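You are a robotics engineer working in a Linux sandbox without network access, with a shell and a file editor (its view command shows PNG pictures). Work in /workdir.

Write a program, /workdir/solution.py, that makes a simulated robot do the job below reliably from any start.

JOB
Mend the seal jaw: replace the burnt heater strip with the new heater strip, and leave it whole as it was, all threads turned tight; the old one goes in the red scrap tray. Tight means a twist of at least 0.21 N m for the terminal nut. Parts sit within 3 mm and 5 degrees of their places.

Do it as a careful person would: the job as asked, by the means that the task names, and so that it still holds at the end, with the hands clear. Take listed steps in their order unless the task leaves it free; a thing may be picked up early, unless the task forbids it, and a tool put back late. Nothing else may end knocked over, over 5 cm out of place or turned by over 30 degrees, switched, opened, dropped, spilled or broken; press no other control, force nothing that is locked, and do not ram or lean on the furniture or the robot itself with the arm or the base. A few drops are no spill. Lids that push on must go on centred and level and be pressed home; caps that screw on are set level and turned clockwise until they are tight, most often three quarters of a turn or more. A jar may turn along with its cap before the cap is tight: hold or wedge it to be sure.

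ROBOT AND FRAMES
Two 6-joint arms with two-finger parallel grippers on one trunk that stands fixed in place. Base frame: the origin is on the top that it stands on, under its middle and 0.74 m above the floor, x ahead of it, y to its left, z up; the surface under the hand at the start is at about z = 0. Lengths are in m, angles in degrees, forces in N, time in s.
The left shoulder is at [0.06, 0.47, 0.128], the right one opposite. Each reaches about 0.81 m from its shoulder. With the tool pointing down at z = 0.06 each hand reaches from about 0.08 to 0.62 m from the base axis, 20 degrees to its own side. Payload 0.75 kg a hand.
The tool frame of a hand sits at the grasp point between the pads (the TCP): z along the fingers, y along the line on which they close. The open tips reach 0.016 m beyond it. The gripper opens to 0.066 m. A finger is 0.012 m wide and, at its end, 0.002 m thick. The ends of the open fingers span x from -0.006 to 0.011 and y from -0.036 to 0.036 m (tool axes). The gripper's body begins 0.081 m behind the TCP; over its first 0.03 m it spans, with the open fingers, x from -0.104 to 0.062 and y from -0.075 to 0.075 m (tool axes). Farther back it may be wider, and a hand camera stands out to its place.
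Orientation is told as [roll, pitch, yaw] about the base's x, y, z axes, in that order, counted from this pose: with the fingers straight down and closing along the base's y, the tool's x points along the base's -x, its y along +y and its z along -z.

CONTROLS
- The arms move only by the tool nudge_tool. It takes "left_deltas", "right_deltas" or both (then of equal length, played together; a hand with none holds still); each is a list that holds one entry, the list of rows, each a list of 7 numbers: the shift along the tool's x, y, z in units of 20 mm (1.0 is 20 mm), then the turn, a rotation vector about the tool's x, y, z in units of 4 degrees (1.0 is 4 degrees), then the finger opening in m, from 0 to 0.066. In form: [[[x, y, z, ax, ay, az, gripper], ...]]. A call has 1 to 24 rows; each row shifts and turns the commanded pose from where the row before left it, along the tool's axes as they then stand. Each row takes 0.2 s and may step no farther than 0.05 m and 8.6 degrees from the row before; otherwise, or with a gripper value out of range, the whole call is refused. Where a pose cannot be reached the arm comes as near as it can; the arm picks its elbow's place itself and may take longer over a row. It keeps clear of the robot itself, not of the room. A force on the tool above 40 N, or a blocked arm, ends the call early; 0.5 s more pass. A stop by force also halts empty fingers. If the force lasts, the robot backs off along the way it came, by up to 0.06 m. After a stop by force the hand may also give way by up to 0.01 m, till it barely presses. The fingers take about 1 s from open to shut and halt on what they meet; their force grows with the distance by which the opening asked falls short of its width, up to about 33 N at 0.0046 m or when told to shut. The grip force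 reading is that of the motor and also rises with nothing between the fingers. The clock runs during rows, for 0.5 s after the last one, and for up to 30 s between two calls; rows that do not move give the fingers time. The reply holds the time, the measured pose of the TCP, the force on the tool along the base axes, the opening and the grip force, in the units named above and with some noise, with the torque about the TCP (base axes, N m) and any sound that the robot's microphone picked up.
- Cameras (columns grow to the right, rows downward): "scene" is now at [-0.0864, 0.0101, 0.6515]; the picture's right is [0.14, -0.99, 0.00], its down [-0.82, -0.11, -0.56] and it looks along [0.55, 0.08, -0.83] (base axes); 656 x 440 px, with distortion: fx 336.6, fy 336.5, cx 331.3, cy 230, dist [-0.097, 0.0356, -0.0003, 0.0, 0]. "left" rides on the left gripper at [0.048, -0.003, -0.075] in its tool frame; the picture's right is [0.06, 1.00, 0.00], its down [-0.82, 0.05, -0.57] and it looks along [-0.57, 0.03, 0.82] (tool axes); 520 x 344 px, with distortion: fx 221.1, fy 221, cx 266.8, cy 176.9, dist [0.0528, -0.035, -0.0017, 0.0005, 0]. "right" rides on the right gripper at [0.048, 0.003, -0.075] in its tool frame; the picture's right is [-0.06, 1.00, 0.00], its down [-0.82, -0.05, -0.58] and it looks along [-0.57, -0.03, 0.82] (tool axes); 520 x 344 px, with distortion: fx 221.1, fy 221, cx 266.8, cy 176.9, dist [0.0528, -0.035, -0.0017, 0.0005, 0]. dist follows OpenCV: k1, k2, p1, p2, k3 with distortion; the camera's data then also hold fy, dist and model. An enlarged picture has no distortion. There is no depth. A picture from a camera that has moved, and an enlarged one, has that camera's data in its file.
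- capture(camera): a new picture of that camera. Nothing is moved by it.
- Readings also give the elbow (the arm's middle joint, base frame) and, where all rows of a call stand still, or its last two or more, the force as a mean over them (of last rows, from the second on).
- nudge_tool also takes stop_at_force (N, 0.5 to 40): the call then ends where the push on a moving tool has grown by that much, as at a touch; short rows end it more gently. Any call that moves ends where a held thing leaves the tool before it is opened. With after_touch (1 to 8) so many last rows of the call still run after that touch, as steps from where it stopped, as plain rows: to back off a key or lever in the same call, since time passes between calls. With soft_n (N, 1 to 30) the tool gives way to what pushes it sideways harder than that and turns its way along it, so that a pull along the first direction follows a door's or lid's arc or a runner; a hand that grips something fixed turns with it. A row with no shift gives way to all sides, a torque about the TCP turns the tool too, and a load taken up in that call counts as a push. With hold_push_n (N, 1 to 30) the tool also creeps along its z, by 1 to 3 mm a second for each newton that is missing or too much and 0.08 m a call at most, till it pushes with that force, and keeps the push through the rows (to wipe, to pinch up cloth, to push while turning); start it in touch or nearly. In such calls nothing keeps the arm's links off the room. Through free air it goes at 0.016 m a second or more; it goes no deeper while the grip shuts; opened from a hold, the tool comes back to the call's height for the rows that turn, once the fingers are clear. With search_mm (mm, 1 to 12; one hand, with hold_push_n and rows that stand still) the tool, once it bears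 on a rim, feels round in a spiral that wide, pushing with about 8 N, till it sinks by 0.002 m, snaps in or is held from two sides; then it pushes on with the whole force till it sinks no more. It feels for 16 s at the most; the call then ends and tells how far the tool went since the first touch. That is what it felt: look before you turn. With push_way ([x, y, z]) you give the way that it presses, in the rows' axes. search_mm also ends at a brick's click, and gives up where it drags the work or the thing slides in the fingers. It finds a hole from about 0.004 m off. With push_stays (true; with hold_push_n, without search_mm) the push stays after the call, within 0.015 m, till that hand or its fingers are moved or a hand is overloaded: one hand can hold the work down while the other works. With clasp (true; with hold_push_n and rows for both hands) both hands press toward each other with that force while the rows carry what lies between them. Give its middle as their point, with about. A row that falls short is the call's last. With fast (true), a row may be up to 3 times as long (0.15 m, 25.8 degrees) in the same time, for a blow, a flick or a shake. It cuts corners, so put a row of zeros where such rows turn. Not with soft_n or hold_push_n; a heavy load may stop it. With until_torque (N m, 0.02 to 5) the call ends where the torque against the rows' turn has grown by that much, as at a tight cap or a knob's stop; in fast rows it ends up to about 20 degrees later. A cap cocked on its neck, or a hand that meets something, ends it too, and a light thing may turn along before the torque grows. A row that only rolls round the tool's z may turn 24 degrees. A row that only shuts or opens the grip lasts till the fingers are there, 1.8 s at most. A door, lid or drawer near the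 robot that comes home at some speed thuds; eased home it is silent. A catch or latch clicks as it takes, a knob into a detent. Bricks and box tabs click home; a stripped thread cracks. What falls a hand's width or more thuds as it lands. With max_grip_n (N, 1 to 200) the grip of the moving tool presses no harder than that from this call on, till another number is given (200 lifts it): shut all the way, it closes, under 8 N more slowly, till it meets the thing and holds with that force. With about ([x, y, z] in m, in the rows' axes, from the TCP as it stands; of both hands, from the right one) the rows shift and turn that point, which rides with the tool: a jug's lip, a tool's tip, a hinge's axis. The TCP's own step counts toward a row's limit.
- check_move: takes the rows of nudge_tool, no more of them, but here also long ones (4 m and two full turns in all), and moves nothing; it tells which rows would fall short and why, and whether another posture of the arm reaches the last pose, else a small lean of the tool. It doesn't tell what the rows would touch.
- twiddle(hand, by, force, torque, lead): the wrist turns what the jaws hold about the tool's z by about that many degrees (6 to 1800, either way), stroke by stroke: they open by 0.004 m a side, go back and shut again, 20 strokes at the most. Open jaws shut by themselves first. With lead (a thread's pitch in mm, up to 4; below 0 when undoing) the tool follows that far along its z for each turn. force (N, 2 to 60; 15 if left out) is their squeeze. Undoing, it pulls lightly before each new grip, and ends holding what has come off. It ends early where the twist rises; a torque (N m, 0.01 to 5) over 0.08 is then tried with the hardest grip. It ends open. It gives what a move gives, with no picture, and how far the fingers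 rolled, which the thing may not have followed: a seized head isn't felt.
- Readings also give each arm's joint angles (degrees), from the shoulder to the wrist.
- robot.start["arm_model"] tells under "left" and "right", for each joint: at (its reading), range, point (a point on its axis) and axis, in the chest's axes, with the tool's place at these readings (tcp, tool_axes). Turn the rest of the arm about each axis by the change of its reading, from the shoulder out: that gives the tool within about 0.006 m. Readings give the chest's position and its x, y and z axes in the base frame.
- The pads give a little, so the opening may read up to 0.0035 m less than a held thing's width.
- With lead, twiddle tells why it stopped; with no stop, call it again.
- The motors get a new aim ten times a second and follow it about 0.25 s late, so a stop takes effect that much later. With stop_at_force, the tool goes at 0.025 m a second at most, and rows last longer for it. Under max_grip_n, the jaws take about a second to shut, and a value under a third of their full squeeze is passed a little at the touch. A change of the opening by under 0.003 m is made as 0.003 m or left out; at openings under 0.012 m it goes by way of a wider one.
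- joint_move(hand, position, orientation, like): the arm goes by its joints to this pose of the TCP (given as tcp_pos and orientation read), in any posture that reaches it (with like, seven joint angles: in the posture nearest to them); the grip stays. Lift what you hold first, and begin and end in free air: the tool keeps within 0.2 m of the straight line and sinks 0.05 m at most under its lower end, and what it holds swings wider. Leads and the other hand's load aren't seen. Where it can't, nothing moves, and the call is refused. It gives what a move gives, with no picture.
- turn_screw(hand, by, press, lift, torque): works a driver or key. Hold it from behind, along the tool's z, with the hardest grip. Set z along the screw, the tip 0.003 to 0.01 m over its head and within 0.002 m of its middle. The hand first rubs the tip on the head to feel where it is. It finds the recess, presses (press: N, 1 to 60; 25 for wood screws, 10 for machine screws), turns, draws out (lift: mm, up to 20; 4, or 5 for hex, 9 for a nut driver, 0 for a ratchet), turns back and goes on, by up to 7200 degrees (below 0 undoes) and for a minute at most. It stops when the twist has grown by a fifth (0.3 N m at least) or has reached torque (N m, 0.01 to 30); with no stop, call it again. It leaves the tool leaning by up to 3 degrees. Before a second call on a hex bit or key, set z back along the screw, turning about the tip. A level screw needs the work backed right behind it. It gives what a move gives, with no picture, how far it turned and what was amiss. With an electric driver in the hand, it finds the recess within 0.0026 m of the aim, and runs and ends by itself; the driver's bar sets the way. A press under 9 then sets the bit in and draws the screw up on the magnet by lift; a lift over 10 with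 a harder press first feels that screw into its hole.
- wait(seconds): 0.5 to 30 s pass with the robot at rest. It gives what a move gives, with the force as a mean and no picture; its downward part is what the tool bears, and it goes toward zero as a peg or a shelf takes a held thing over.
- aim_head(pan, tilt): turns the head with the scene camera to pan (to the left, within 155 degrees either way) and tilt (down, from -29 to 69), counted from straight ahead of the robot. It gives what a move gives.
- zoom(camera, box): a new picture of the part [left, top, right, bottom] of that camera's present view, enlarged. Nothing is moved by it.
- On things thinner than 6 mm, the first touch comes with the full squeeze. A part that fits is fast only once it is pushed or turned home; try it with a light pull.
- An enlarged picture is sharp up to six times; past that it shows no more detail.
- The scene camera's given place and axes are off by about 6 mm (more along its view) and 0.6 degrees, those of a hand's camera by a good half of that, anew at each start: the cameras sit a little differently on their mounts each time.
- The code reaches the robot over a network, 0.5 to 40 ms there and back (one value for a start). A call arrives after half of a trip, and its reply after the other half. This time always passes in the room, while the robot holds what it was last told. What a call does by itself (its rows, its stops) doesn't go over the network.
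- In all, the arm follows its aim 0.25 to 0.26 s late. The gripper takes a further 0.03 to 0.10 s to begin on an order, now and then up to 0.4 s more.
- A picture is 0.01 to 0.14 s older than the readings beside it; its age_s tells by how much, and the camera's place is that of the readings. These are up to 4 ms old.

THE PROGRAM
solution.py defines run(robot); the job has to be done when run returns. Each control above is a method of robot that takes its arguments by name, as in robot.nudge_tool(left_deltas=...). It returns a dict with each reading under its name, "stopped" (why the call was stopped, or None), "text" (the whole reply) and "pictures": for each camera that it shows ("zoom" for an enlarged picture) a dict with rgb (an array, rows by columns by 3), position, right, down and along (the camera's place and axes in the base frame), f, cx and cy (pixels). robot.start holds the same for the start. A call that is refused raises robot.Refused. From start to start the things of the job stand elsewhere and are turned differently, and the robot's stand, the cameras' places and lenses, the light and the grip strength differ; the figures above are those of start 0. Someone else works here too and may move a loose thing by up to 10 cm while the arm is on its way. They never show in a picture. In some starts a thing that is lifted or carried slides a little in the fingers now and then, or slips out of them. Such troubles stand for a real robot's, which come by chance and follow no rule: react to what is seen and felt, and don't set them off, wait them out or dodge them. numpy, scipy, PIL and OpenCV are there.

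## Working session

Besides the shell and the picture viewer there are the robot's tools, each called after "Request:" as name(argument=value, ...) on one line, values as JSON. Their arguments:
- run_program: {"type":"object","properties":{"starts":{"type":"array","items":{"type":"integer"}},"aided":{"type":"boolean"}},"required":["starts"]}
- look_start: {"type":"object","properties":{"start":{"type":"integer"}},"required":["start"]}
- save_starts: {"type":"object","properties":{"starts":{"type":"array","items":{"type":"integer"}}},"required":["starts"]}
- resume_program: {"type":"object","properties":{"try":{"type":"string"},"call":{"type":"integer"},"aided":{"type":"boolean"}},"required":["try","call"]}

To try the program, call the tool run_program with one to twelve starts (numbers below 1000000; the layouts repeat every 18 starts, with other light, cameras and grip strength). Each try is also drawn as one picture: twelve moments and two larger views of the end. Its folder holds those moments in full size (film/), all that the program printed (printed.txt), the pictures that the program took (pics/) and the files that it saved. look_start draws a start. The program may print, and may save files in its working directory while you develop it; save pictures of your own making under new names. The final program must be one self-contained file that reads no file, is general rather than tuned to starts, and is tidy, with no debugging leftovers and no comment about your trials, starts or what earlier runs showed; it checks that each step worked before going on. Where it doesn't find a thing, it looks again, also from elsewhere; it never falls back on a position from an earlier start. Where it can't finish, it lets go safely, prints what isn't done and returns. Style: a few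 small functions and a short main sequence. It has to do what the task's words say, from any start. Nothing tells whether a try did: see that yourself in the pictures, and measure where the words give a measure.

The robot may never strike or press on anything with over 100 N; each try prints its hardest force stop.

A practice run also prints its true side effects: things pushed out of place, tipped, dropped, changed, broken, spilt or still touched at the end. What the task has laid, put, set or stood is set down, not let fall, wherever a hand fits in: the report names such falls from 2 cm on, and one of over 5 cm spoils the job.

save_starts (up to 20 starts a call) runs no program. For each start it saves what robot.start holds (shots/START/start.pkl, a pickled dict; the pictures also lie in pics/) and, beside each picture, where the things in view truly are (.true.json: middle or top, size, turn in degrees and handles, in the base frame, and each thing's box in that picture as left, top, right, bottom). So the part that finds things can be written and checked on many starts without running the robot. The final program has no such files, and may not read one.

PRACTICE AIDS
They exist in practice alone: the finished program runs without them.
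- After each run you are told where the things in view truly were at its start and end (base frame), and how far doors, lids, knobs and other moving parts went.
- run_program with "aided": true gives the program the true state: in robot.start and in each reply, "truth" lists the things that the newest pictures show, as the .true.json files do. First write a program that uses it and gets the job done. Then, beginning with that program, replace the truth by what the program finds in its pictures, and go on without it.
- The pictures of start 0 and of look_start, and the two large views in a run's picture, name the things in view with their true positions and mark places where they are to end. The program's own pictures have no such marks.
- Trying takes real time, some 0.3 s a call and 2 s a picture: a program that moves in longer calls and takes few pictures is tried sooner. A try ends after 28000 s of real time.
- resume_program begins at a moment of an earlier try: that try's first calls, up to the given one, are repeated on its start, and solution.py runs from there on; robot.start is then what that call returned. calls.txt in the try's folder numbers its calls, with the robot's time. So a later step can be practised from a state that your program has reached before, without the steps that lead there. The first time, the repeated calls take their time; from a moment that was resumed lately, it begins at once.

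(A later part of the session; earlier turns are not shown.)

```bash
cd /workdir; cat dev/job.py dev/main.py
```

```text
# ---------------------------------------------------------------- the things on the bench

STUD, TIP, CARRY = 100, 74, 88
PITCH, TURNS, STROKE, TIGHT = 1.0, 6, 165, 0.36
TABLE, YAWS = ground(350, 550, 0, 5) + (300, 0, 0), range(-90, 90, 5)


class Thing:
    """A thing with its believed place, None while that is unknown; a part also has a seat and a way to be held."""

    def __init__(self, name, shape, width=0, hold=0, seat=(0, 0, 0), seated=True):
        self.name, self.shape, self.width, self.hold, self.seat = name, shape, width, hold, pose(seat)
        self.round, self.seated, self.place = seat[1] != 0, seated, None
        self.rim = 10 if shape is COVER else TIP - seat[2]
        self.undone, self.fast, self.searches, self.last_held = 0, False, 0, None
        half, _, height = edge_points(shape).max(0)
        self.on_side = pose((-height / 2, 0, half), (0, 90, 0))

    @property
    def tipped(self):
        return self.place is not None and self.place[2, 2] < 0.85

    @property
    def taken(self):
        return self.last_held is not None

    def span(self, grip):
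        """What comes between the fingers: the whole width, or off the middle one rail of the frame."""
        return 11 if self.shape is FRAME and abs(grip[0, 3]) > 10 else self.width

    def turn(self, by):
        self.undone, self.place = self.undone + by, raised(self.place, by * PITCH / 360)


class Bench:
    def __init__(self, robot):
        self.robot, self.arms = robot, [Arm(robot, side) for side in ("left", "right")]
        self.jaw, self.tray = Thing("jaw", BASE), Thing("scrap tray", TRAY, seated=False)
        self.burnt = Thing("burnt strip", BURNT, 14, 16, (0, 0, 36))
        self.new = Thing("new strip", STRIP, 14, 16, (0, 0, 36), seated=False)
        self.stack = [Thing("cover", COVER, 19.4, 28, (0, 0, 36)), Thing("frame", FRAME, 44, 17, (0, 0, 46))]
        for name, shape, width, z in (("bush", BUSH, 17.6, 54), ("nut", NUT, 29.7, 66)):
            self.stack += [Thing(f"{end} {name}", shape, width, 18, (0, y, z)) for end, y in (("right", -STUD), ("left", STUD))]
        self.things = [self.jaw, self.tray, self.burnt, self.new] + self.stack
        self.clutter, self.head = np.zeros(TABLE.shape[:2], np.uint8), pose()

    def shapes(self, *but):
        for arm in self.arms:
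            if arm.load and not arm.load.seated:
                arm.load.place = arm.tool @ arm.held
        return [(t.shape, t.place) for t in self.things if t.place is not None and t not in but]

    def seat(self, part):
        return raised(self.jaw.place @ part.seat, part.undone * PITCH / 360)

    def on_jaw(self, place):
        return place is None or (abs((inv(self.jaw.place) @ place)[:3, 3]) < (32, 130, TIP + 3)).all()


# ---------------------------------------------------------------- choosing grips and places

def hand_pose(at, yaw):
    return pose(at, (0, 0, yaw)) @ DOWN


def grips(arm, part):
    """Hand poses in the part's frame that close across its middle, the most upright first."""
    leans = [(0, b) for b in range(8 if part.round else 1)] + [(a, 0) for a in (4, 8, 12, 16, 20, -6, -12)]
    leans += [(0, 8.5), (0, 10)] if part.round else [(20, 1.5), (20, 3), (20, 5)]
    return [pose((0, 0, part.hold - 16 + np.hypot(a, b) / 12), (-a * arm.sign, b, 0)) @ hand_pose((0, 0, 16), -90 * arm.sign)
            for a, b in leans]


def facing(arm, part, place):
    """The same place of a symmetric part, counted so that the hand's camera is on the arm's own side."""
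    yaw = yaw_of(place)
    wanted = 0 if part.round else (yaw - 30 * arm.sign + 90) % 180 - 90 + 30 * arm.sign
    return place @ pose(turn=(0, 0, wanted - yaw))


def wrists(arm, part, grip, place):
    """Where the wrist is while the part lies at that place, and while it is carried over it."""
    low = carry(facing(arm, part, place) @ grip, WRIST)
    return np.array([low, low + (0, 0, CARRY - place[2, 3])])


def choose_grip(bench, part, *places):
    """The arm and the most upright grip that serve all these places, with a margin if possible; or None.

    Round parts go on their studs only in a hand that hardly leans.
    """
    ways = []
    for arm in bench.arms:
        for k, grip in enumerate(grips(arm, part)):
            room = min(arm.room(wrists(arm, part, grip, T)).min() for T in places)
            if room > 0 and (grip[2, 2] < -0.98 or not part.round):
                ways.append((k - min(room, 6 if part.round else 8) / 3 - (room + arm.sign * part.seat[1, 3]) / 1000, arm, grip))
    return min(ways, key=lambda way: way[0])[1:] if ways else None


def way_to(bench, part, place):
    way = choose_grip(bench, part, place)
    if not way:
        raise Trouble(f"the {part.name} or its goal is out of reach")
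    return way


def clearance(bench, part, arm, grip):
    """How far other things stay from the hand and its open fingers at a part on the table."""
    x, y, z = carry(inv(facing(arm, part, part.place) @ grip), points_of(bench.shapes(part))).T
    up = 16 - z
    tips = np.max([abs(x - 4) - 5 - 0.3 * up, abs(y) - part.span(grip) / 2 - 9.5 - 0.43 * up, -up], axis=0)
    body = np.max([abs(x + 12) - 92, abs(y) - 75, 95 - up], axis=0)
    return np.inf if bench.on_jaw(part.place) else min(tips.min(), body.min())


def odd_grip(bench, part):
    """An arm and a grip, turned or off the middle if need be, for a part that lies far off or close to others."""
    ways = []
    for arm, step, rail in product(bench.arms, range(-4, 5), (0, -1, 1) if part.shape is FRAME else (0,)):
        for k, grip in enumerate(grips(arm, part)):
            grip = (pose(turn=(0, 0, 15 * step)) if part.round else pose((16.5 * rail, 15 * step, 0))) @ grip
            room = min(arm.room(wrists(arm, part, grip, part.place)).min(), 8)
            clear = min(clearance(bench, part, arm, grip), 4) if room > 0 else -np.inf
            if clear > -6:
                ways.append((k + 2 * abs(step) + 8 * abs(rail) - room / 3 - 4 * clear, arm, grip))
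    return min(ways, key=lambda way: way[0])[1:] if ways else None


def stamp(image, shape, place, origin=TABLE[0, 0], margin=0):
    """Marks a thing's footprint on a map of the table."""
    cells = (carry(place, edge_points(shape)) - origin)[:, 1::-1] / 5
    footprint = cv2.convexHull(cells.round().astype(np.int32))
    cv2.polylines(image, [footprint], True, 1, 1 + 2 * margin // 5)
    return cv2.fillConvexPoly(image, footprint, 1)


def free_spot(bench, part, *ways):
    """A free place on the table, near the part's seat, that these arms reach well; long parts get first choice."""
    taken, spots = bench.clutter | (abs(TABLE - (345, 0, 0)) > (300, 545, 1)).any(-1), []
    before = (FRAME, COVER) if part.round else (FRAME,) if part.shape is COVER else ()
    for thing in bench.things:
        if thing is bench.jaw or thing is not part and not bench.on_jaw(thing.place):
            stamp(taken, thing.shape, thing.place, margin=0 if thing.width else 10)
        elif thing.shape in before and not thing.taken:
            stamp(taken, thing.shape, free_spot(bench, thing, way_to(bench, thing, thing.place)))
    apart = 5 * cv2.distanceTransform(1 - taken, cv2.DIST_L2, 5)
    wish = carry(bench.jaw.place, (0, 2 * part.seat[1, 3], 0))
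    for yaw in (0,) if part.round else (0, -30, 30, -60, 60, 90):
        turn = pose(turn=(0, 0, yaw))
        free = cv2.erode(apart, stamp(np.zeros((53, 53), np.uint8), part.shape, turn, (-130, -130, 0)))
        room = np.min([arm.room(TABLE[:, :, None] + wrists(arm, part, grip, turn)).min(-1) for arm, grip in ways], axis=0)
        cost = norm(TABLE - wish, axis=-1) + abs(yaw) - 5 * np.minimum(room, 100) - 30 * np.minimum(free, 30)
        cost[(free < 12) | (room < 8)] = np.inf
        spots.append((cost.min(), pose(TABLE.reshape(-1, 3)[cost.argmin()]) @ turn))
    cost, spot = min(spots, key=lambda pair: pair[0])
    if np.isinf(cost):
        raise Trouble(f"there is no room to lay down the {part.name}")
    return spot


# ---------------------------------------------------------------- getting about

def safe_height(arm):
    """The height of the grasp point at which the fingers and what they hold pass over the jaw."""
    if not arm.load:
        return CARRY + 28
    return CARRY + arm.tool[2, 3] - carry(arm.tool @ arm.held, edge_points(arm.load.shape))[:, 2].min()


def travel(arm, goal):
    """Up to a safe height, over, and down to the goal; the hand goes sideways near the robot, not far ahead."""
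    top = max(safe_height(arm), min(arm.tool[2, 3], goal[2, 3]))
    first, last = (raised(T, max(top - T[2, 3], 0)) for T in (arm.tool, goal))
    far, ahead = max(first, last, key=lambda T: T[0, 3]), abs(gap(first, last)[0])
    corners = [shifted(far, (-k * ahead, 0, 0)) for k in (0.8, 0.4) if abs(gap(first, last)[:2]).min() > 60]
    corners = [T for T in corners if arm.room(carry(T, WRIST)) > 10]
    arm.move(*[first][:int(top > arm.tool[2, 3] + 3)], *corners[:1], *[last][:int(top > goal[2, 3] + 3)], goal)


def withdraw(arm):
    aside = hand_pose((250, 360 * arm.sign, 250), 0)
    if norm(gap(arm.tool, aside)) > 40:
        travel(arm, aside)


def hover(bench, arm, goal, opening):
    """Brings one open hand to the goal, with the other one out of its way."""
    withdraw(bench.arms[arm is bench.arms[0]])
    arm.grip = opening
    travel(arm, goal)


# ---------------------------------------------------------------- looking over the table

def table_view(bench, arm=None):
    """A picture of the head's camera or of that arm's, with all but the free table blanked out."""
    camera = arm.side if arm else "scene"
    view = View(bench.robot.capture(camera=camera)["pictures"][camera])
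    view.told = arm.tool @ arm.mount if arm else view.told @ bench.head
    view.camera, view.fingers = camera, [(fingers(arm.opening), arm.tool)] if arm else []
    points, free = carry(inv(view.told), TABLE[bench.clutter == 0]), np.zeros(view.rgb.shape[:2], np.uint8)
    free[tuple(view.pixels(points[view.shows(points)]).astype(int).T[::-1])] = 1
    view.tones[cv2.dilate(free, np.ones((7, 7))) == 0] = np.nan
    return view


def overview(bench, pan):
    for arm in bench.arms:
        withdraw(arm)
    bench.robot.aim_head(pan=pan, tilt=58)
    return table_view(bench)


def confirm(bench, view, sought, others, guess, depth, sides=()):
    """Fits things near a guessed place to the picture, enlarged; returns the share found and their place.

    Where they fit badly, the tipped things in sides are tried as well.
    """
    placed = [(shape, guess @ T) for shape, T in sought]
    points = points_of(placed)
    if view.shows(points).mean() < 0.7 or len(outline(view, placed, others)[0]) < 0.5 * len(outline(view, placed, [])[0]):
        return 0, None
    at = view.pixels(points)
    margin = 22 + 0.25 * np.ptp(at, axis=0).max()
    frame = np.clip([at.min(0) - margin, at.max(0) + margin], 0, view.rgb.shape[1::-1]).astype(int).ravel().tolist()
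    close = View(bench.robot.zoom(camera=view.camera, box=frame)["pictures"]["zoom"])
    ray = np.r_[unit(inv(guess)[:3, 3]), 0, 0, 0]
    doubt = spread(5, 5, 0.3, 0.5, 0.5, 2.5) + depth ** 2 * np.outer(ray, ray)
    x, share, left = fit([close], placed, others, guess, doubt)
    DEBUG(None, "scene", [close], [placed, others], guess, x, share, left)
    best = share, flat(view.told @ guess @ pose(x[:3], x[3:]))
    for shape, side in sides if share < SURE else ():
        x, found, _ = fit([close], [(shape, guess @ side)], others, guess, doubt + spread(0, 0, 0, 0, 0, len(sides)))
        if found - 0.05 > best[0]:
            best = found - 0.05, flat(view.told @ guess @ pose(x[:3], x[3:])) @ side
    return best


def hunt(bench, view, sought, others, yaws, depth, hints=(), sides=(), twins=()):
    """How clearly, and where on the table, the picture shows the sought things; twins are places of look-alikes."""
    best = 0, None
    for guess in [*hints, *scan(view, sought, others, inv(view.told) @ pose((280, 0, 0)), 480, yaws)[:6]]:
        share, place = confirm(bench, view, sought, others, guess, depth, sides)
        if share > best[0] and all(norm(gap(place, twin)[:2]) > 12 for twin in twins):
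            best = share, place
        if best[0] > SURE:
            break
    return best


def find_jaw(bench):
    """Finds the jaw, and from its apparent size how far off the head's camera is along its view."""
    parts = [t for t in bench.things if t.seated]
    for pan in (0, 30, -30):
        view = overview(bench, pan)
        share, place = hunt(bench, view, [(t.shape, t.seat) for t in parts], [], YAWS, 15)
        if share > SEEN:
            back = -place[2, 3] / view.told[2, 2]
            bench.head, bench.jaw.place = pose((0, 0, back)), shifted(place, back * view.told[:3, 2])
            note("jaw", back, bench.jaw.place[:3, 3], yaw_of(place))
            for part in parts:
                part.place = bench.seat(part)
            return
    raise Trouble("the jaw is not to be seen")


def in_tray(bench, view, thing, sought):
    """Poses in the scrap tray at which a thing that has been carried may have fallen, in the camera's axes."""
    bed = inv(view.told) @ raised(bench.tray.place, 4)
    if thing.round:
        return scan(view, sought, [], bed, 125, (0,))[:4]
    return [bed @ pose((x, 0, 0)) for x in (0, -15, 15, -30, 30)]


def spot(bench, view, thing):
    """Looks for a loose thing where it was, then everywhere; tells whether it was found.

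    A part that may have fallen on the jaw has to be seen beyond doubt as long as the jaw has not been searched.
    """
    eye, sought = inv(view.told), [(BUSH_FROM_AFAR if thing.shape is BUSH else thing.shape, pose())]
    others = [(shape, eye @ T) for shape, T in bench.shapes(thing) + view.fingers]
    if thing.place is not None and confirm(bench, view, sought, others, eye @ thing.place, 3)[0] > SEEN:
        return True
    hints = in_tray(bench, view, thing, sought) if thing.taken else ()
    sides = [(thing.shape, pose(turn=(0, 0, a)) @ thing.on_side) for a in range(0, 360 * thing.taken, 30 if thing.round else 180)]
    twins = [t.place for t in bench.things if t is not thing and t.width == thing.width and t.place is not None]
    share, place = hunt(bench, view, sought, others, (0,) if thing.round else YAWS, 3, hints, sides, twins)
    note("spot", thing.name, round(share, 2), None if place is None else (place[:3, 3], yaw_of(place), place[2, 2]))
    found = share > (SURE if thing.taken and not thing.searches else SEEN)
    if found:
        thing.place = raised(place, -points_of([(thing.shape, place)])[:, 2].min())
    return found


def survey(bench):
    """Finds all loose things anew, turning the head where one is missing."""
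    if bench.jaw.place is None:
        find_jaw(bench)
    missing = [t for t in bench.things if not t.seated]
    for pan in (0, 30, -30):
        view = overview(bench, pan)
        missing = [thing for thing in missing if not spot(bench, view, thing)]
        if pan == 0:
            ahead = view
< truncated lines 306-543 >
...the {part.name} is not where it was")
        arm.grip = part.span(grip) + np.clip(12 + 2 * clearance(bench, part, arm, grip), 6, 16)
        arm.move(raised(part.place @ grip, height))
    arm.settle(raised(part.place @ grip, height))
    for push in (3, 5, 7) if thin else ():
        arm.move(raised(part.place @ grip, -1.5), free=False, push=push)
        note("touch", arm.reply[arm.side + "_ft_force"], gap(part.place @ grip, arm.tool))
        arm.send([arm.aim(arm.q)] * 2)
        note("  eased", gap(part.place @ grip, arm.tool))
        if gap(part.place @ grip, arm.tool)[2] < 2.2:
            break


def ends(arm):
    """The heights of the held part's two ends."""
    return carry(arm.tool @ arm.held, [(0, -STUD, 0), (0, STUD, 0)])[:, 2]


def draw_off(bench, arm):
    """Raises a long part along the studs in short steps, keeping it level and easing toward an end that drags."""
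    held, hole = arm.held, pose((0, STUD * np.sign(-np.diff(ends(arm))[0]), 5))
    start, ease, pull = flat(arm.tool @ held @ hole) @ inv(hole), 0, 2
    for _ in range(14):
        pivot = turn_of(inv(held) @ arm.held)[0]
        goal = start @ pose((0, ease, min(ends(arm).max(), CARRY) + 6 - start[2, 3]), (-pivot, 0, 0))
        short = arm.move(goal @ inv(held), step=4, free=False, push=-pull)[2]
        see_held(bench, arm)
        note("   draw", ends(arm), round(pivot, 1), ease, gap(goal @ inv(held), arm.tool), pull)
        if ends(arm).min() > TIP + 1:
            return
        ease = np.clip(ease - 1.2 * np.clip(np.fix(np.diff(ends(arm))[0] / 4.5), -1, 1), -3, 3)
        pull = np.clip(pull + 0.25 * short, 1, 6)


def lift(bench, arm):
    """Lifts the gripped part to a safe height; lets go of it if it is stuck."""
    part = arm.load
    if not part.round and part.shape is not COVER and bench.on_jaw(arm.tool @ arm.held):
        draw_off(bench, arm)
    miss = arm.move(raised(arm.tool, max(min(safe_height(arm) - arm.tool[2, 3], 90), 1)), step=12, free=False)
    note("lift", miss, arm.opening)
    if miss[2] > 12 or ends(arm).min() < TIP - 4 * part.round:
        release(arm, None)
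        raise Trouble(f"the {part.name} is stuck")


def take(bench, arm, part, grip):
    """Grips the part, frees it from the jaw if it is there, and lifts it."""
    approach(bench, arm, part, grip)
    arm.load, part.fast, part.searches = part, False, 0
    arm.held = pose((inv(arm.tool) @ part.place @ grip)[:3, 3] * (1, 0, 1)) @ inv(grip)
    if part.seated and part.shape is NUT:
        unscrew(arm, part)
    else:
        part.seated = False
        t0 = arm.tool
        arm.send([0], max_grip_n=200)
        note("shut", part.name, arm.opening, arm.held[:3, 3], gap(t0, arm.tool)[:3])
    lift(bench, arm)


def rake(bench, part):
    """Draws a part that lies too near the robot away from it with the fingertips."""
    arm = bench.arms[int(part.place[1, 3] < 0)]
    place = facing(arm, part, flat(raised(part.place, -part.place[2, 3])))
    edge, lack = edge_points(part.shape)[:, 0].min(), 12 - arm.room(place[:3, 3] + (0, 0, 216))
    for lean in range(8, 41, 4):
        behind, ahead = (pose((edge + x, 0, 0), (0, a, 0)) @ hand_pose((0, 0, 16), 0) for x, a in ((-22, lean), (lack, 8)))
        if arm.room(carry(place @ behind, WRIST)) > 10 and min(clearance(bench, part, arm, T) for T in (behind, ahead)) > 5:
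            hover(bench, arm, raised(place @ behind, 30), 12 if part.round else 66)
            arm.move(place @ behind, place @ ahead, raised(place @ ahead, 40), step=8, free=False)
            note("raked", lean, lack, truth(part.name.split()[-1]))
            return


def topple(bench, part):
    """Tips a part that lies on its side over onto its underside, wiping up its upper face with a finger's pad."""
    middle, top = part.place @ inv(part.on_side), 2 * part.on_side[2, 3]
    wrist = middle[:3, 3] + (0, 0, 230)
    arm = max(bench.arms, key=lambda arm: arm.room(wrist))
    if arm.room(wrist) < 25:
        return rake(bench, part)
    yaw = (yaw_of(middle) - 30 * arm.sign + 90) % 180 - 90 - 60 * arm.sign
    hover(bench, arm, hand_pose(middle[:3, 3] + (0, 0, top + 45), yaw), 66)
    views, others, ways = arm.pictures(*marks(part, part.place)), bench.shapes(part), []
    for T in (middle @ pose(turn=(0, 0, a)) @ part.on_side for a in (0, 180)):
        share = arm.match(views, [(part.shape, T)], others, T, spread(3, 7, 7, 5, 1.5, 1.5))[1]
        ways.append((share + 0.003 * min(norm(points_of(others) - carry(T, (0, 0, -top / 2)), axis=1).min(), 15), T))
    part.place = max(ways, key=lambda way: way[0])[1]
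    if see_loose(bench, arm, part, 7):
        middle, arm.grip, face = part.place @ inv(part.on_side), part.width + 16, -part.on_side[0, 3]
        path = [(face + 5, top + 10), (face + 5, 0.3 * top), (face, 0.4 * top), (face - 0.4 * top, 0.9 * top), (-top / 2, top)]
        path = [hand_pose(carry(middle, (x - arm.grip / 2, 0, z + 16)), yaw) for x, z in path]
        arm.move(*path[:2])
        arm.settle(path[1])
        arm.move(*path[2:], raised(path[-1], 40), step=3, free=False)
        note("toppled", truth(part.name.split()[-1]))
    else:
        stamp(bench.clutter, part.shape, part.place, margin=10)
    part.place = None


def pluck(bench, part):
    """Pinches a part that leans or lies on its side on the jaw by its upper edge, and stands it on the table."""
    pinch = raised(part.on_side, 12 - 2 * part.on_side[2, 3])
    edge = part.place @ pose(turn=(0, 0, 180 * (part.place[2, 0] > 0))) @ inv(pinch)
    edge = edge if choose_grip(bench, part, edge) else flat(edge)
    arm, grip = way_to(bench, part, edge)
    edge, grip = facing(arm, part, edge), raised(grip, 16 - part.hold)
    spot = facing(arm, part, free_spot(bench, part, (arm, raised(grip, 30))))
    hover(bench, arm, edge @ raised(grip, 35), 36)
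    arm.move(edge @ grip)
    arm.load, arm.held, part.searches = part, inv(grip) @ pinch, 0
    arm.send([0], max_grip_n=200)
    note("pluck", arm.opening, turn_of(edge), truth(part.name.split()[-1]))
    lay_down(bench, arm, spot @ part.on_side)


def bring_near(bench, part, target):
    """The arm and grip that take the part to the target; where there are none, it is first laid elsewhere."""
    if part.tipped:
        (pluck if bench.on_jaw(part.place) else topple)(bench, part)
        raise Trouble(f"the {part.name} lay on its side")
    way = choose_grip(bench, part, part.place, target)
    if way and clearance(bench, part, *way) > 2:
        return way
    first, way = odd_grip(bench, part), way_to(bench, part, target)
    if not first:
        rake(bench, part)
        raise Trouble(f"the {part.name} lay out of the fingers' reach")
    note("hand over", part.name, first[0].side, first[1][:3, 3], turn_of(first[1] @ DOWN), clearance(bench, part, *first))
    place = free_spot(bench, part, first, way)
    take(bench, first[0], part, first[1])
    lay_down(bench, first[0], place)
    return way


def fetch(bench, part, target):
    """Takes the part with an arm that can bring it to the target; returns that arm."""
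    if part.place is None:
        recover(bench, part)
    arm, grip = bring_near(bench, part, target)
    note("fetch", part.name, arm.side, turn_of(grip @ DOWN))
    take(bench, arm, part, grip)
    return arm


def release(arm, place):
    """Opens the fingers and rises clear of the part."""
    part, arm.load = arm.load, None
    part.place = place
    arm.send([part.span(inv(arm.held)) + 16])
    arm.move(raised(arm.tool, 36))


def lay_down(bench, arm, place=None):
    """Sets the held part down at a place, or else on a free spot."""
    part = arm.load
    place = facing(arm, part, free_spot(bench, part, (arm, inv(arm.held))) if place is None else place)
    travel(arm, raised(place @ inv(arm.held), 25))
    see_held(bench, arm)
    miss = arm.move(raised(place @ inv(arm.held), -1.5), step=8, free=False, push=1.5)
    note("down", part.name, place[:3, 3], yaw_of(place), miss, arm.opening, arm.reply[arm.side + "_ft_force"])
    if miss[2] < -6.5:
        stamp(bench.clutter, part.shape, place)
        raise Trouble(f"something lies where the {part.name} was to go")
    release(arm, place)
    if not see_loose(bench, arm, part, 2):
        part.place = None
        raise Trouble(f"the {part.name} is not seen where it was laid")


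def feel_down(arm, goal):
    """Lowers the held part to a hand pose; where it rests on a rim, pushes, then lets the robot feel for the hole."""
    if arm.move(raised(goal, -1.5), step=3, free=False)[2] < -3:
        note("   straight", gap(goal, arm.tool))
        arm.move(goal, free=False, push=3)
    note("   feel", gap(goal, arm.tool))
    if arm.tool[2, 3] - goal[2, 3] > 1.5 and arm.load.shape is not COVER:
        if arm.send([arm.sent], hold_push_n=6, search_mm=5):
            arm.regain()
        note("   search", gap(goal, arm.tool))
    return arm.tool[2, 3] - goal[2, 3] < 1.5


def line_up(bench, arm):
    """Brings the held part over its seat and looks at both; returns the seat as the hand faces it."""
    part = arm.load
    seat = facing(arm, part, bench.seat(part))
    arm.error, arm.doubt = arm.lessons.get(part.seat[1, 3], (arm.error, arm.doubt))
    travel(arm, raised(seat @ inv(arm.held), CARRY - seat[2, 3]))
    if part.shape is NUT and arm.sign > 0:
        arm.send(rolled(arm.sent, STROKE))
        seat = seat @ pose(turn=(0, 0, STROKE))
    if not see_held(bench, arm):
        raise Trouble(f"the {part.name} is not seen in the fingers")
    if part.shape is COVER:
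        arm.move(raised(seat @ inv(arm.held), part.rim + 8))
    if not see_jaw(bench, arm, part) and part.seat[1, 3] not in arm.lessons:
        raise Trouble("the jaw is not seen")
    note("held", arm.held[:3, 3], turn_of(arm.held @ DOWN))
    return seat


def lower(bench, arm, seat):
    """Lowers the held part past the rim and then home; tells whether it went there and stayed level."""
    part, goal = arm.load, seat @ inv(arm.held)
    arm.settle(raised(goal, part.rim + 4), 0.6)
    note("above", gap(raised(goal, part.rim + 4), arm.tool))
    for height in (part.rim - 5, 1):
        if not feel_down(arm, raised(goal, height)):
            return False
        if not part.round and see_held(bench, arm) and np.ptp(ends(arm)) > 6:
            note("   hung", ends(arm))
            return False
    return True


def fit_on(bench, arm):
    """Puts the held part on its seat and checks it there."""
    part, seat = arm.load, line_up(bench, arm)
    if part.shape is NUT:
        screw_on(arm, part, seat @ inv(arm.held))
        return release(arm, part.place)
    for again in (True, True, False):
        if lower(bench, arm, seat):
            break
        lift(bench, arm)
        if not again:
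            bench.stack[0].fast &= part.shape is not FRAME
            raise Trouble(f"the {part.name} does not go down on its seat")
        seat = line_up(bench, arm)
    release(arm, seat)
    part.seated = part.shape is not COVER
    if not see_on_jaw(bench, arm, part):
        part.seated, part.place = False, None
        raise Trouble(f"the {part.name} is not seen on its seat")
    note("seated", gap(seat, part.place))
    part.seated, part.fast = True, (abs(gap(seat, part.place)[:2]) < (0.9, 1.2)).all()


# ---------------------------------------------------------------- the steps of the job

def prepare(bench):
    for arm in bench.arms:
        arm.regain()
        withdraw(arm)
        for lower in (0, 60, 50):
            arm.move(raised(arm.tool, -lower))
            if arm.calibrate():
                break


def lay_ready(bench, part):
    if part.place is not None:
        bring_near(bench, part, bench.seat(part))


def take_off(bench, part):
    if bench.on_jaw(part.place):
        lay_down(bench, fetch(bench, part, bench.seat(part)))


def scrap(bench, part):
    bed = raised(bench.tray.place, 4)
    if part.place is None or (abs(carry(inv(bed) @ part.place, edge_points(part.shape))).max(0) > (51, 136, 14)).any():
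        arm = fetch(bench, part, bed)
        travel(arm, raised(facing(arm, part, bed) @ inv(arm.held), 70))
        if not see_loose(bench, arm, bench.tray, 7):
            raise Trouble("the scrap tray is not where it was")
        lay_down(bench, arm, raised(bench.tray.place, 4))


def look_over(bench):
    survey(bench)
    scrap(bench, bench.burnt)


def put_on(bench, part):
    if part.shape is FRAME and not bench.stack[0].fast and not bench.on_jaw(part.place):
        put_on(bench, bench.stack[0])
    for _ in range(3):
        if not part.fast:
            fit_on(bench, fetch(bench, part, bench.seat(part)))
    if part.shape is NUT and not part.fast:
        raise Trouble(f"the {part.name} binds before it is down")


def put_away(bench, arm):
    """Lays the held part on a free spot; if that fails, lowers it until it rests and lets go."""
    for _ in range(3):
        with suppress(Trouble):
            lift(bench, arm)
            lay_down(bench, arm)
        if not arm.load:
            return
    for _ in range(30):
        if arm.move(raised(arm.tool, -5), free=False)[2] < -4:
            break
    release(arm, None)


def clear_hands(bench):
    """Lays down whatever is held, and takes the open hands out of the way."""
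    for arm in bench.arms:
        if arm.load and arm.load.seated:
            release(arm, arm.load.place)
        elif arm.load:
            put_away(bench, arm)
        if arm.grip < 1:
            arm.send([min(arm.opening + 16, 66)])
        withdraw(arm)


def persist(bench, step, *part):
    """Does a step; after a mishap it clears the hands, looks round and tries again."""
    for attempt in range(8):
        try:
            if attempt:
                clear_hands(bench)
                survey(bench)
            step(bench, *part)
            checkpoint(bench, step.__name__ + " " + "".join(p.name for p in part))
            return True
        except (Trouble, bench.robot.Refused) as trouble:
            note("TROUBLE", SPY.calls, trouble)
            print(f"Mishap: {trouble}.")
    return False


def steps(bench):
    """What is to be done, in order: words, step and the part it concerns."""
    return [("check the hands' cameras", prepare), ("find the things", survey),
            ("bring the new strip within reach", lay_ready, bench.new),
            *[(f"take off the {bench.stack[k].name}", take_off, bench.stack[k]) for k in (5, 3, 4, 2, 1, 0)],
            ("put the burnt strip in the scrap tray", scrap, bench.burnt),
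            *[(f"put on the {part.name}", put_on, part) for part in [bench.new] + bench.stack],
            ("check that the burnt strip is still in the tray", look_over)]


def run(robot):
    robot = SPY.setup(robot)
    bench = Bench(robot)
    to_do = steps(bench)
    while to_do and persist(bench, *to_do[0][1:]):
        to_do.pop(0)
    persist(bench, clear_hands)
    print("Not done: " + "; ".join(step[0] for step in to_do) if to_do else "The seal jaw is mended.")
    DEBUG_END()
```

```bash
cd /workdir; sed -n 300,548p dev/job.py
```

```text
    missing = [t for t in bench.things if not t.seated]
    for pan in (0, 30, -30):
        view = overview(bench, pan)
        missing = [thing for thing in missing if not spot(bench, view, thing)]
        if pan == 0:
            ahead = view
        if not missing:
            break
    for thing in missing:
        if thing.place is None and not thing.taken:
            raise Trouble(f"the {thing.name} is not to be seen")
    if not bench.clutter.any():
        map_clutter(bench, ahead)


def map_clutter(bench, view):
    """Marks, with a margin, where the picture shows something else than the bare table or the known things."""
    eye = inv(view.told)
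    points = carry(eye, TABLE)
    image = top_view(view, points, [(shape, eye @ T) for shape, T in bench.shapes()])
    image = np.nan_to_num(image - np.nanmedian(image, axis=(0, 1)))
    odd = (image[..., 0] < -0.8) | (norm(image[..., 1:], axis=-1) > 0.09)
    odd |= ~view.shows(points.reshape(-1, 3)).reshape(odd.shape)
    odd = cv2.erode(cv2.dilate(odd.astype(np.uint8), np.ones((3, 3))), np.ones((7, 7)))
    bench.clutter = cv2.dilate(odd, cv2.getStructuringElement(cv2.MORPH_ELLIPSE, (13, 13)))


# ---------------------------------------------------------------- looking with a hand

def marks(thing, place):
    """The points of a thing that tell most about its place."""
    return carry(place, [(0, y, 8) for y in ((0,) if thing.round else (-90, 0, 90))])


def see_jaw(bench, arm, part, views=None):
    """Corrects the arm's errors by a look at the jaw round the part's seat; an empty hand remembers them."""
    seat, fixed = bench.seat(part), [t for t in bench.things if t.seated]
    views = views or arm.pictures(*marks(part, seat))
    seen = arm.sight(views, [(t.shape, t.place) for t in fixed], bench.shapes(*fixed), seat[:3, 3]) is not None
    if seen and not arm.load:
        arm.lessons[part.seat[1, 3]] = arm.error, arm.doubt
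    return seen


def see_loose(bench, arm, thing, slack):
    """Looks at a thing that lies within slack (mm) of its believed place, and corrects that place."""
    loose = spread(slack, slack, 0.3, 1.5, 1.5, slack if thing.tipped else 0.01 if thing.round else slack / 3)
    views = arm.pictures(*marks(thing, thing.place))
    least = SEEN if thing is bench.tray else CLEAR
    motion = arm.sight(views, [(thing.shape, thing.place)], bench.shapes(thing), thing.place[:3, 3], loose, least)
    if motion is not None:
        thing.place = shifted(thing.place, gap(thing.place, motion @ thing.place) * (1, 1, 0, 0, 0, 1))
    return motion is not None


def see_held(bench, arm):
    """Corrects the held part's pose in the hand by a look at it; pads that lean may have rolled it along."""
    part, roll = arm.load, np.degrees(abs(arm.held[1, 2]))
    views, others = arm.pictures(*marks(part, arm.tool @ arm.held)), bench.shapes(part)
    snug = spread(0.2 + 0.1 * roll, 1, 1, *((0.5, 0.2 + roll, 0.01) if part.round else (1, 0.2 + roll, 0.4)))
    near, far = (arm.match(views, [(part.shape, part.place)], others, part.place, doubt)
                 for doubt in (snug, snug + spread(0, 4, 3, 5, 0, 0)))
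    x, share, _ = far if far[1] > near[1] + 0.04 else near
    if share > SEEN:
        arm.held = arm.held @ pose(x[:3], x[3:] * (1, 0, 1))
    return share > SEEN


def see_on_jaw(bench, arm, part):
    """Looks at the jaw and, if the part on it is not known to be seated, measures where it lies."""
    if part.seated:
        return see_jaw(bench, arm, part)
    views = arm.pictures(*marks(part, part.place))
    see_jaw(bench, arm, part, views)
    doubt = spread(1, 1.5, 0.3, 0.1, 0.1, 0.01 if part.round else 0.5)
    x, share, _ = arm.match(views, [(part.shape, part.place)], bench.shapes(part), part.place, doubt)
    part.place = part.place @ pose(x[:3], x[3:])
    return share > SEEN and norm(x) < 4


def rests(part):
    """How a fallen part may lie in its seat's frame: each end down on its stud, on top or beside; or on its side."""
    half, _, height = edge_points(part.shape).max(0)
    rib, roll = (11, 68) if part.shape is FRAME else (0, 90)
    ends = [(0, 0), (0, part.rim), (-half - 3, rib), (half + 3, rib)]
    lying = [pose(((a + b) / 2, 0, (c + d) / 2), np.degrees([d - c, 0, a - b]) / (2 * STUD)) for (a, c), (b, d) in product(ends, ends)]
    leaning = [pose((12 * side, 0, half - rib / 4), (0, roll * side, 0)) @ pose((0, 0, -height / 2)) for side in (-1, 1)]
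    return [pose(), pose((0, 0, part.rim))] if part.round else lying + leaning


def search_jaw(bench, part):
    """Looks with a hand whether a lost part lies on the jaw.

    The farther off its seat, the clearer it has to be seen; but a leaning frame shades its own outline.
    """
    arm, grip = way_to(bench, part, bench.seat(part))
    seat = facing(arm, part, bench.seat(part))
    hover(bench, arm, raised(seat @ grip, TIP + 36 - seat[2, 3]), 66)
    part.place = raised(seat, part.rim / 2)
    views = arm.pictures(*marks(part, part.place))
    see_jaw(bench, arm, part, views)
    part.place, share = None, SEEN
    for rest in rests(part):
        x, found, _ = arm.match(views, [(part.shape, seat @ rest)], bench.shapes(part), seat @ rest, spread(4, 4, 3, 2, 3, 2))
        rest = rest @ pose(x[:3], x[3:])
        found -= 0.05 * (norm(rest[:3, 3]) > 4) + 0.1 * (abs(rest[0, 3]) > 4) - 0.2 * (rest[2, 2] < 0.7 and part.shape is FRAME)
        if found > share:
            share, part.place = found, seat @ rest
    if part.place is None:
        return False
    note("found on jaw", gap(seat, part.place), share)
    if norm(gap(seat, part.place)[:4]) < 2.5 and part.shape is not COVER:
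        part.seated, part.place = True, seat
    return True


def search_table(bench, part):
    """Looks with a hand whether a lost part lies on the table, round the place where it was last held."""
    for ahead, lean in ((0, 0), (70, 20), (-70, 0), (0, 20)) if part.taken else ():
        x, y = part.last_held[:2, 3]
        goal = pose((max(x + ahead, 150), y, 0), (0, -lean, 0)) @ hand_pose((0, 0, 200), 0)
        arm = max(bench.arms, key=lambda arm: arm.room(carry(goal, WRIST)))
        if arm.room(carry(goal, WRIST)) > 10:
            hover(bench, arm, goal, 66)
            if spot(bench, table_view(bench, arm), part):
                return True
    return False


def recover(bench, part):
    """Searches with a hand for a part that the head does not see: the likelier place first, the next time the other."""
    over_jaw = not part.taken or bench.on_jaw(raised(part.last_held, -40))
    looks = (search_jaw, search_table) if (over_jaw + part.searches) % 2 else (search_table, search_jaw)
    found = any(look(bench, part) for look in looks)
    part.searches += 1
    if not found:
        raise Trouble(f"the {part.name} is lost")


# ---------------------------------------------------------------- the nuts

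def holds(arm):
    """Pulls lightly; tells whether the nut in the fingers is on its thread."""
    before = arm.tool
    if arm.move(raised(before, 11), free=False)[2] < 6:
        note("pull free", gap(before, arm.tool))
        return False
    note("pull", gap(before, arm.tool))
    arm.move(before, free=False)
    note("back", gap(before, arm.tool))
    return True


def stroke(arm, nut, way, **options):
    """Grips the nut afresh and turns it one stroke (way 1 undoes); tells whether the stroke ran to its end."""
    back = rolled(raised(arm.sent, way * PITCH * STROKE / 360), -way * STROKE)
    if not arm.send([nut.width + 12] + back + [0], max_grip_n=200 if way > 0 else 18):
        raise Trouble(f"the hand cannot turn round the {nut.name}")
    start = arm.tool
    whole = arm.send(back[-3::-1], **options)
    nut.turn(gap(start, arm.tool)[5])
    arm.held[2, 3] = (inv(arm.tool) @ nut.place)[2, 3]
    note("stroke", round(nut.undone), round(arm.opening, 1), gap(nut.place, arm.tool)[:3], arm.reply[arm.side + "_wrist_torque"][2])
    return whole


def unscrew(arm, nut):
    """Turns the nut off its stud and keeps hold of it."""
    if arm.sign > 0:
        arm.send(rolled(arm.sent, STROKE))
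    for _ in range(360 * (TURNS + 3) // STROKE):
        if not stroke(arm, nut, 1):
            break
        if nut.undone > 360 * (TURNS - 0.4) and not holds(arm):
            nut.undone, nut.seated = 360 * TURNS, False
            arm.move(raised(arm.tool, 10), free=False)
            if arm.sign > 0:
                arm.send(rolled(arm.sent, -STROKE))
            return
    raise Trouble(f"the {nut.name} does not come off")


def twist(arm):
    """Turns the hand a little clockwise and returns the torque against that."""
    arm.send([arm.sent @ pose(turn=(0, 0, 4))] * 3)
    return arm.reply[arm.side + "_wrist_torque"][2]


def tighten(arm, nut, goal):
    """Turns the nut in small steps with the hardest grip until it is tight or the pads slip on it.

    Returns the greatest torque beyond the wrist's friction.
    """
    arm.send([nut.width + 12])
    arm.settle(goal)
    friction, most = max(twist(arm), 0.03), 0
    arm.send([0], max_grip_n=200)
    for _ in range(30):
        torque = twist(arm) - friction
        most = max(most, torque)
        nut.turn(-4)
        note("twist", friction, arm.reply[arm.side + "_wrist_torque"][2], arm.q[5], arm.opening)
        if most > TIGHT or torque < most - 0.15:
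            break
    return most


def screw_on(arm, nut, goal):
    """Starts the held nut on its thread, runs it down and tightens it."""
    for _ in range(3):
        arm.settle(raised(goal, 7), 0.6)
        feel_down(arm, goal)
        arm.send(rolled(arm.sent, -STROKE))
        if holds(arm):
            break
        arm.send(rolled(arm.sent, STROKE))
    else:
        raise Trouble(f"the {nut.name} does not take its thread")
    nut.seated, nut.place = True, goal @ arm.held
    nut.turn(-STROKE)
    for _ in range(360 * (TURNS + 2) // STROKE):
        if nut.undone < 60 or not stroke(arm, nut, -1, until_torque=0.15):
            goal = nut.place @ inv(arm.held)
            torque = tighten(arm, nut, goal)
            if torque > 0.8 * TIGHT:
                nut.fast = nut.undone < 300
                print(f"{nut.name}: {torque:.2f} N m")
                return
            arm.send([nut.width + 12])
            arm.settle(goal @ pose(turn=(0, 0, STROKE)))
    raise Trouble(f"the {nut.name} does not get tight")


# ---------------------------------------------------------------- taking and setting down

def approach(bench, arm, part, grip):
    """Brings the open fingers round the part, looking at it on the way; at a strip they go down till they touch."""
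    part.place, thin = facing(arm, part, part.place), part.hold == 16
    hover(bench, arm, raised(part.place @ grip, 45), part.span(grip) + 16)
    for height, slack in ((16, 7), (3 * thin, 1)):
        if not (see_on_jaw(bench, arm, part) if bench.on_jaw(part.place) else see_loose(bench, arm, part, slack)):
            arm.doubt = arm.doubt + DOUBT * (0.5 if part.seated else 0.1)
            part.place = part.place if part.seated else None
            raise Trouble(f"the {part.name} is not where it was")
        arm.grip = part.span(grip) + np.clip(12 + 2 * clearance(bench, part, arm, grip), 6, 16)
        arm.move(raised(part.place @ grip, height))
    arm.settle(raised(part.place @ grip, height))
    for push in (3, 5, 7) if thin else ():
        arm.move(raised(part.place @ grip, -1.5), free=False, push=push)
```

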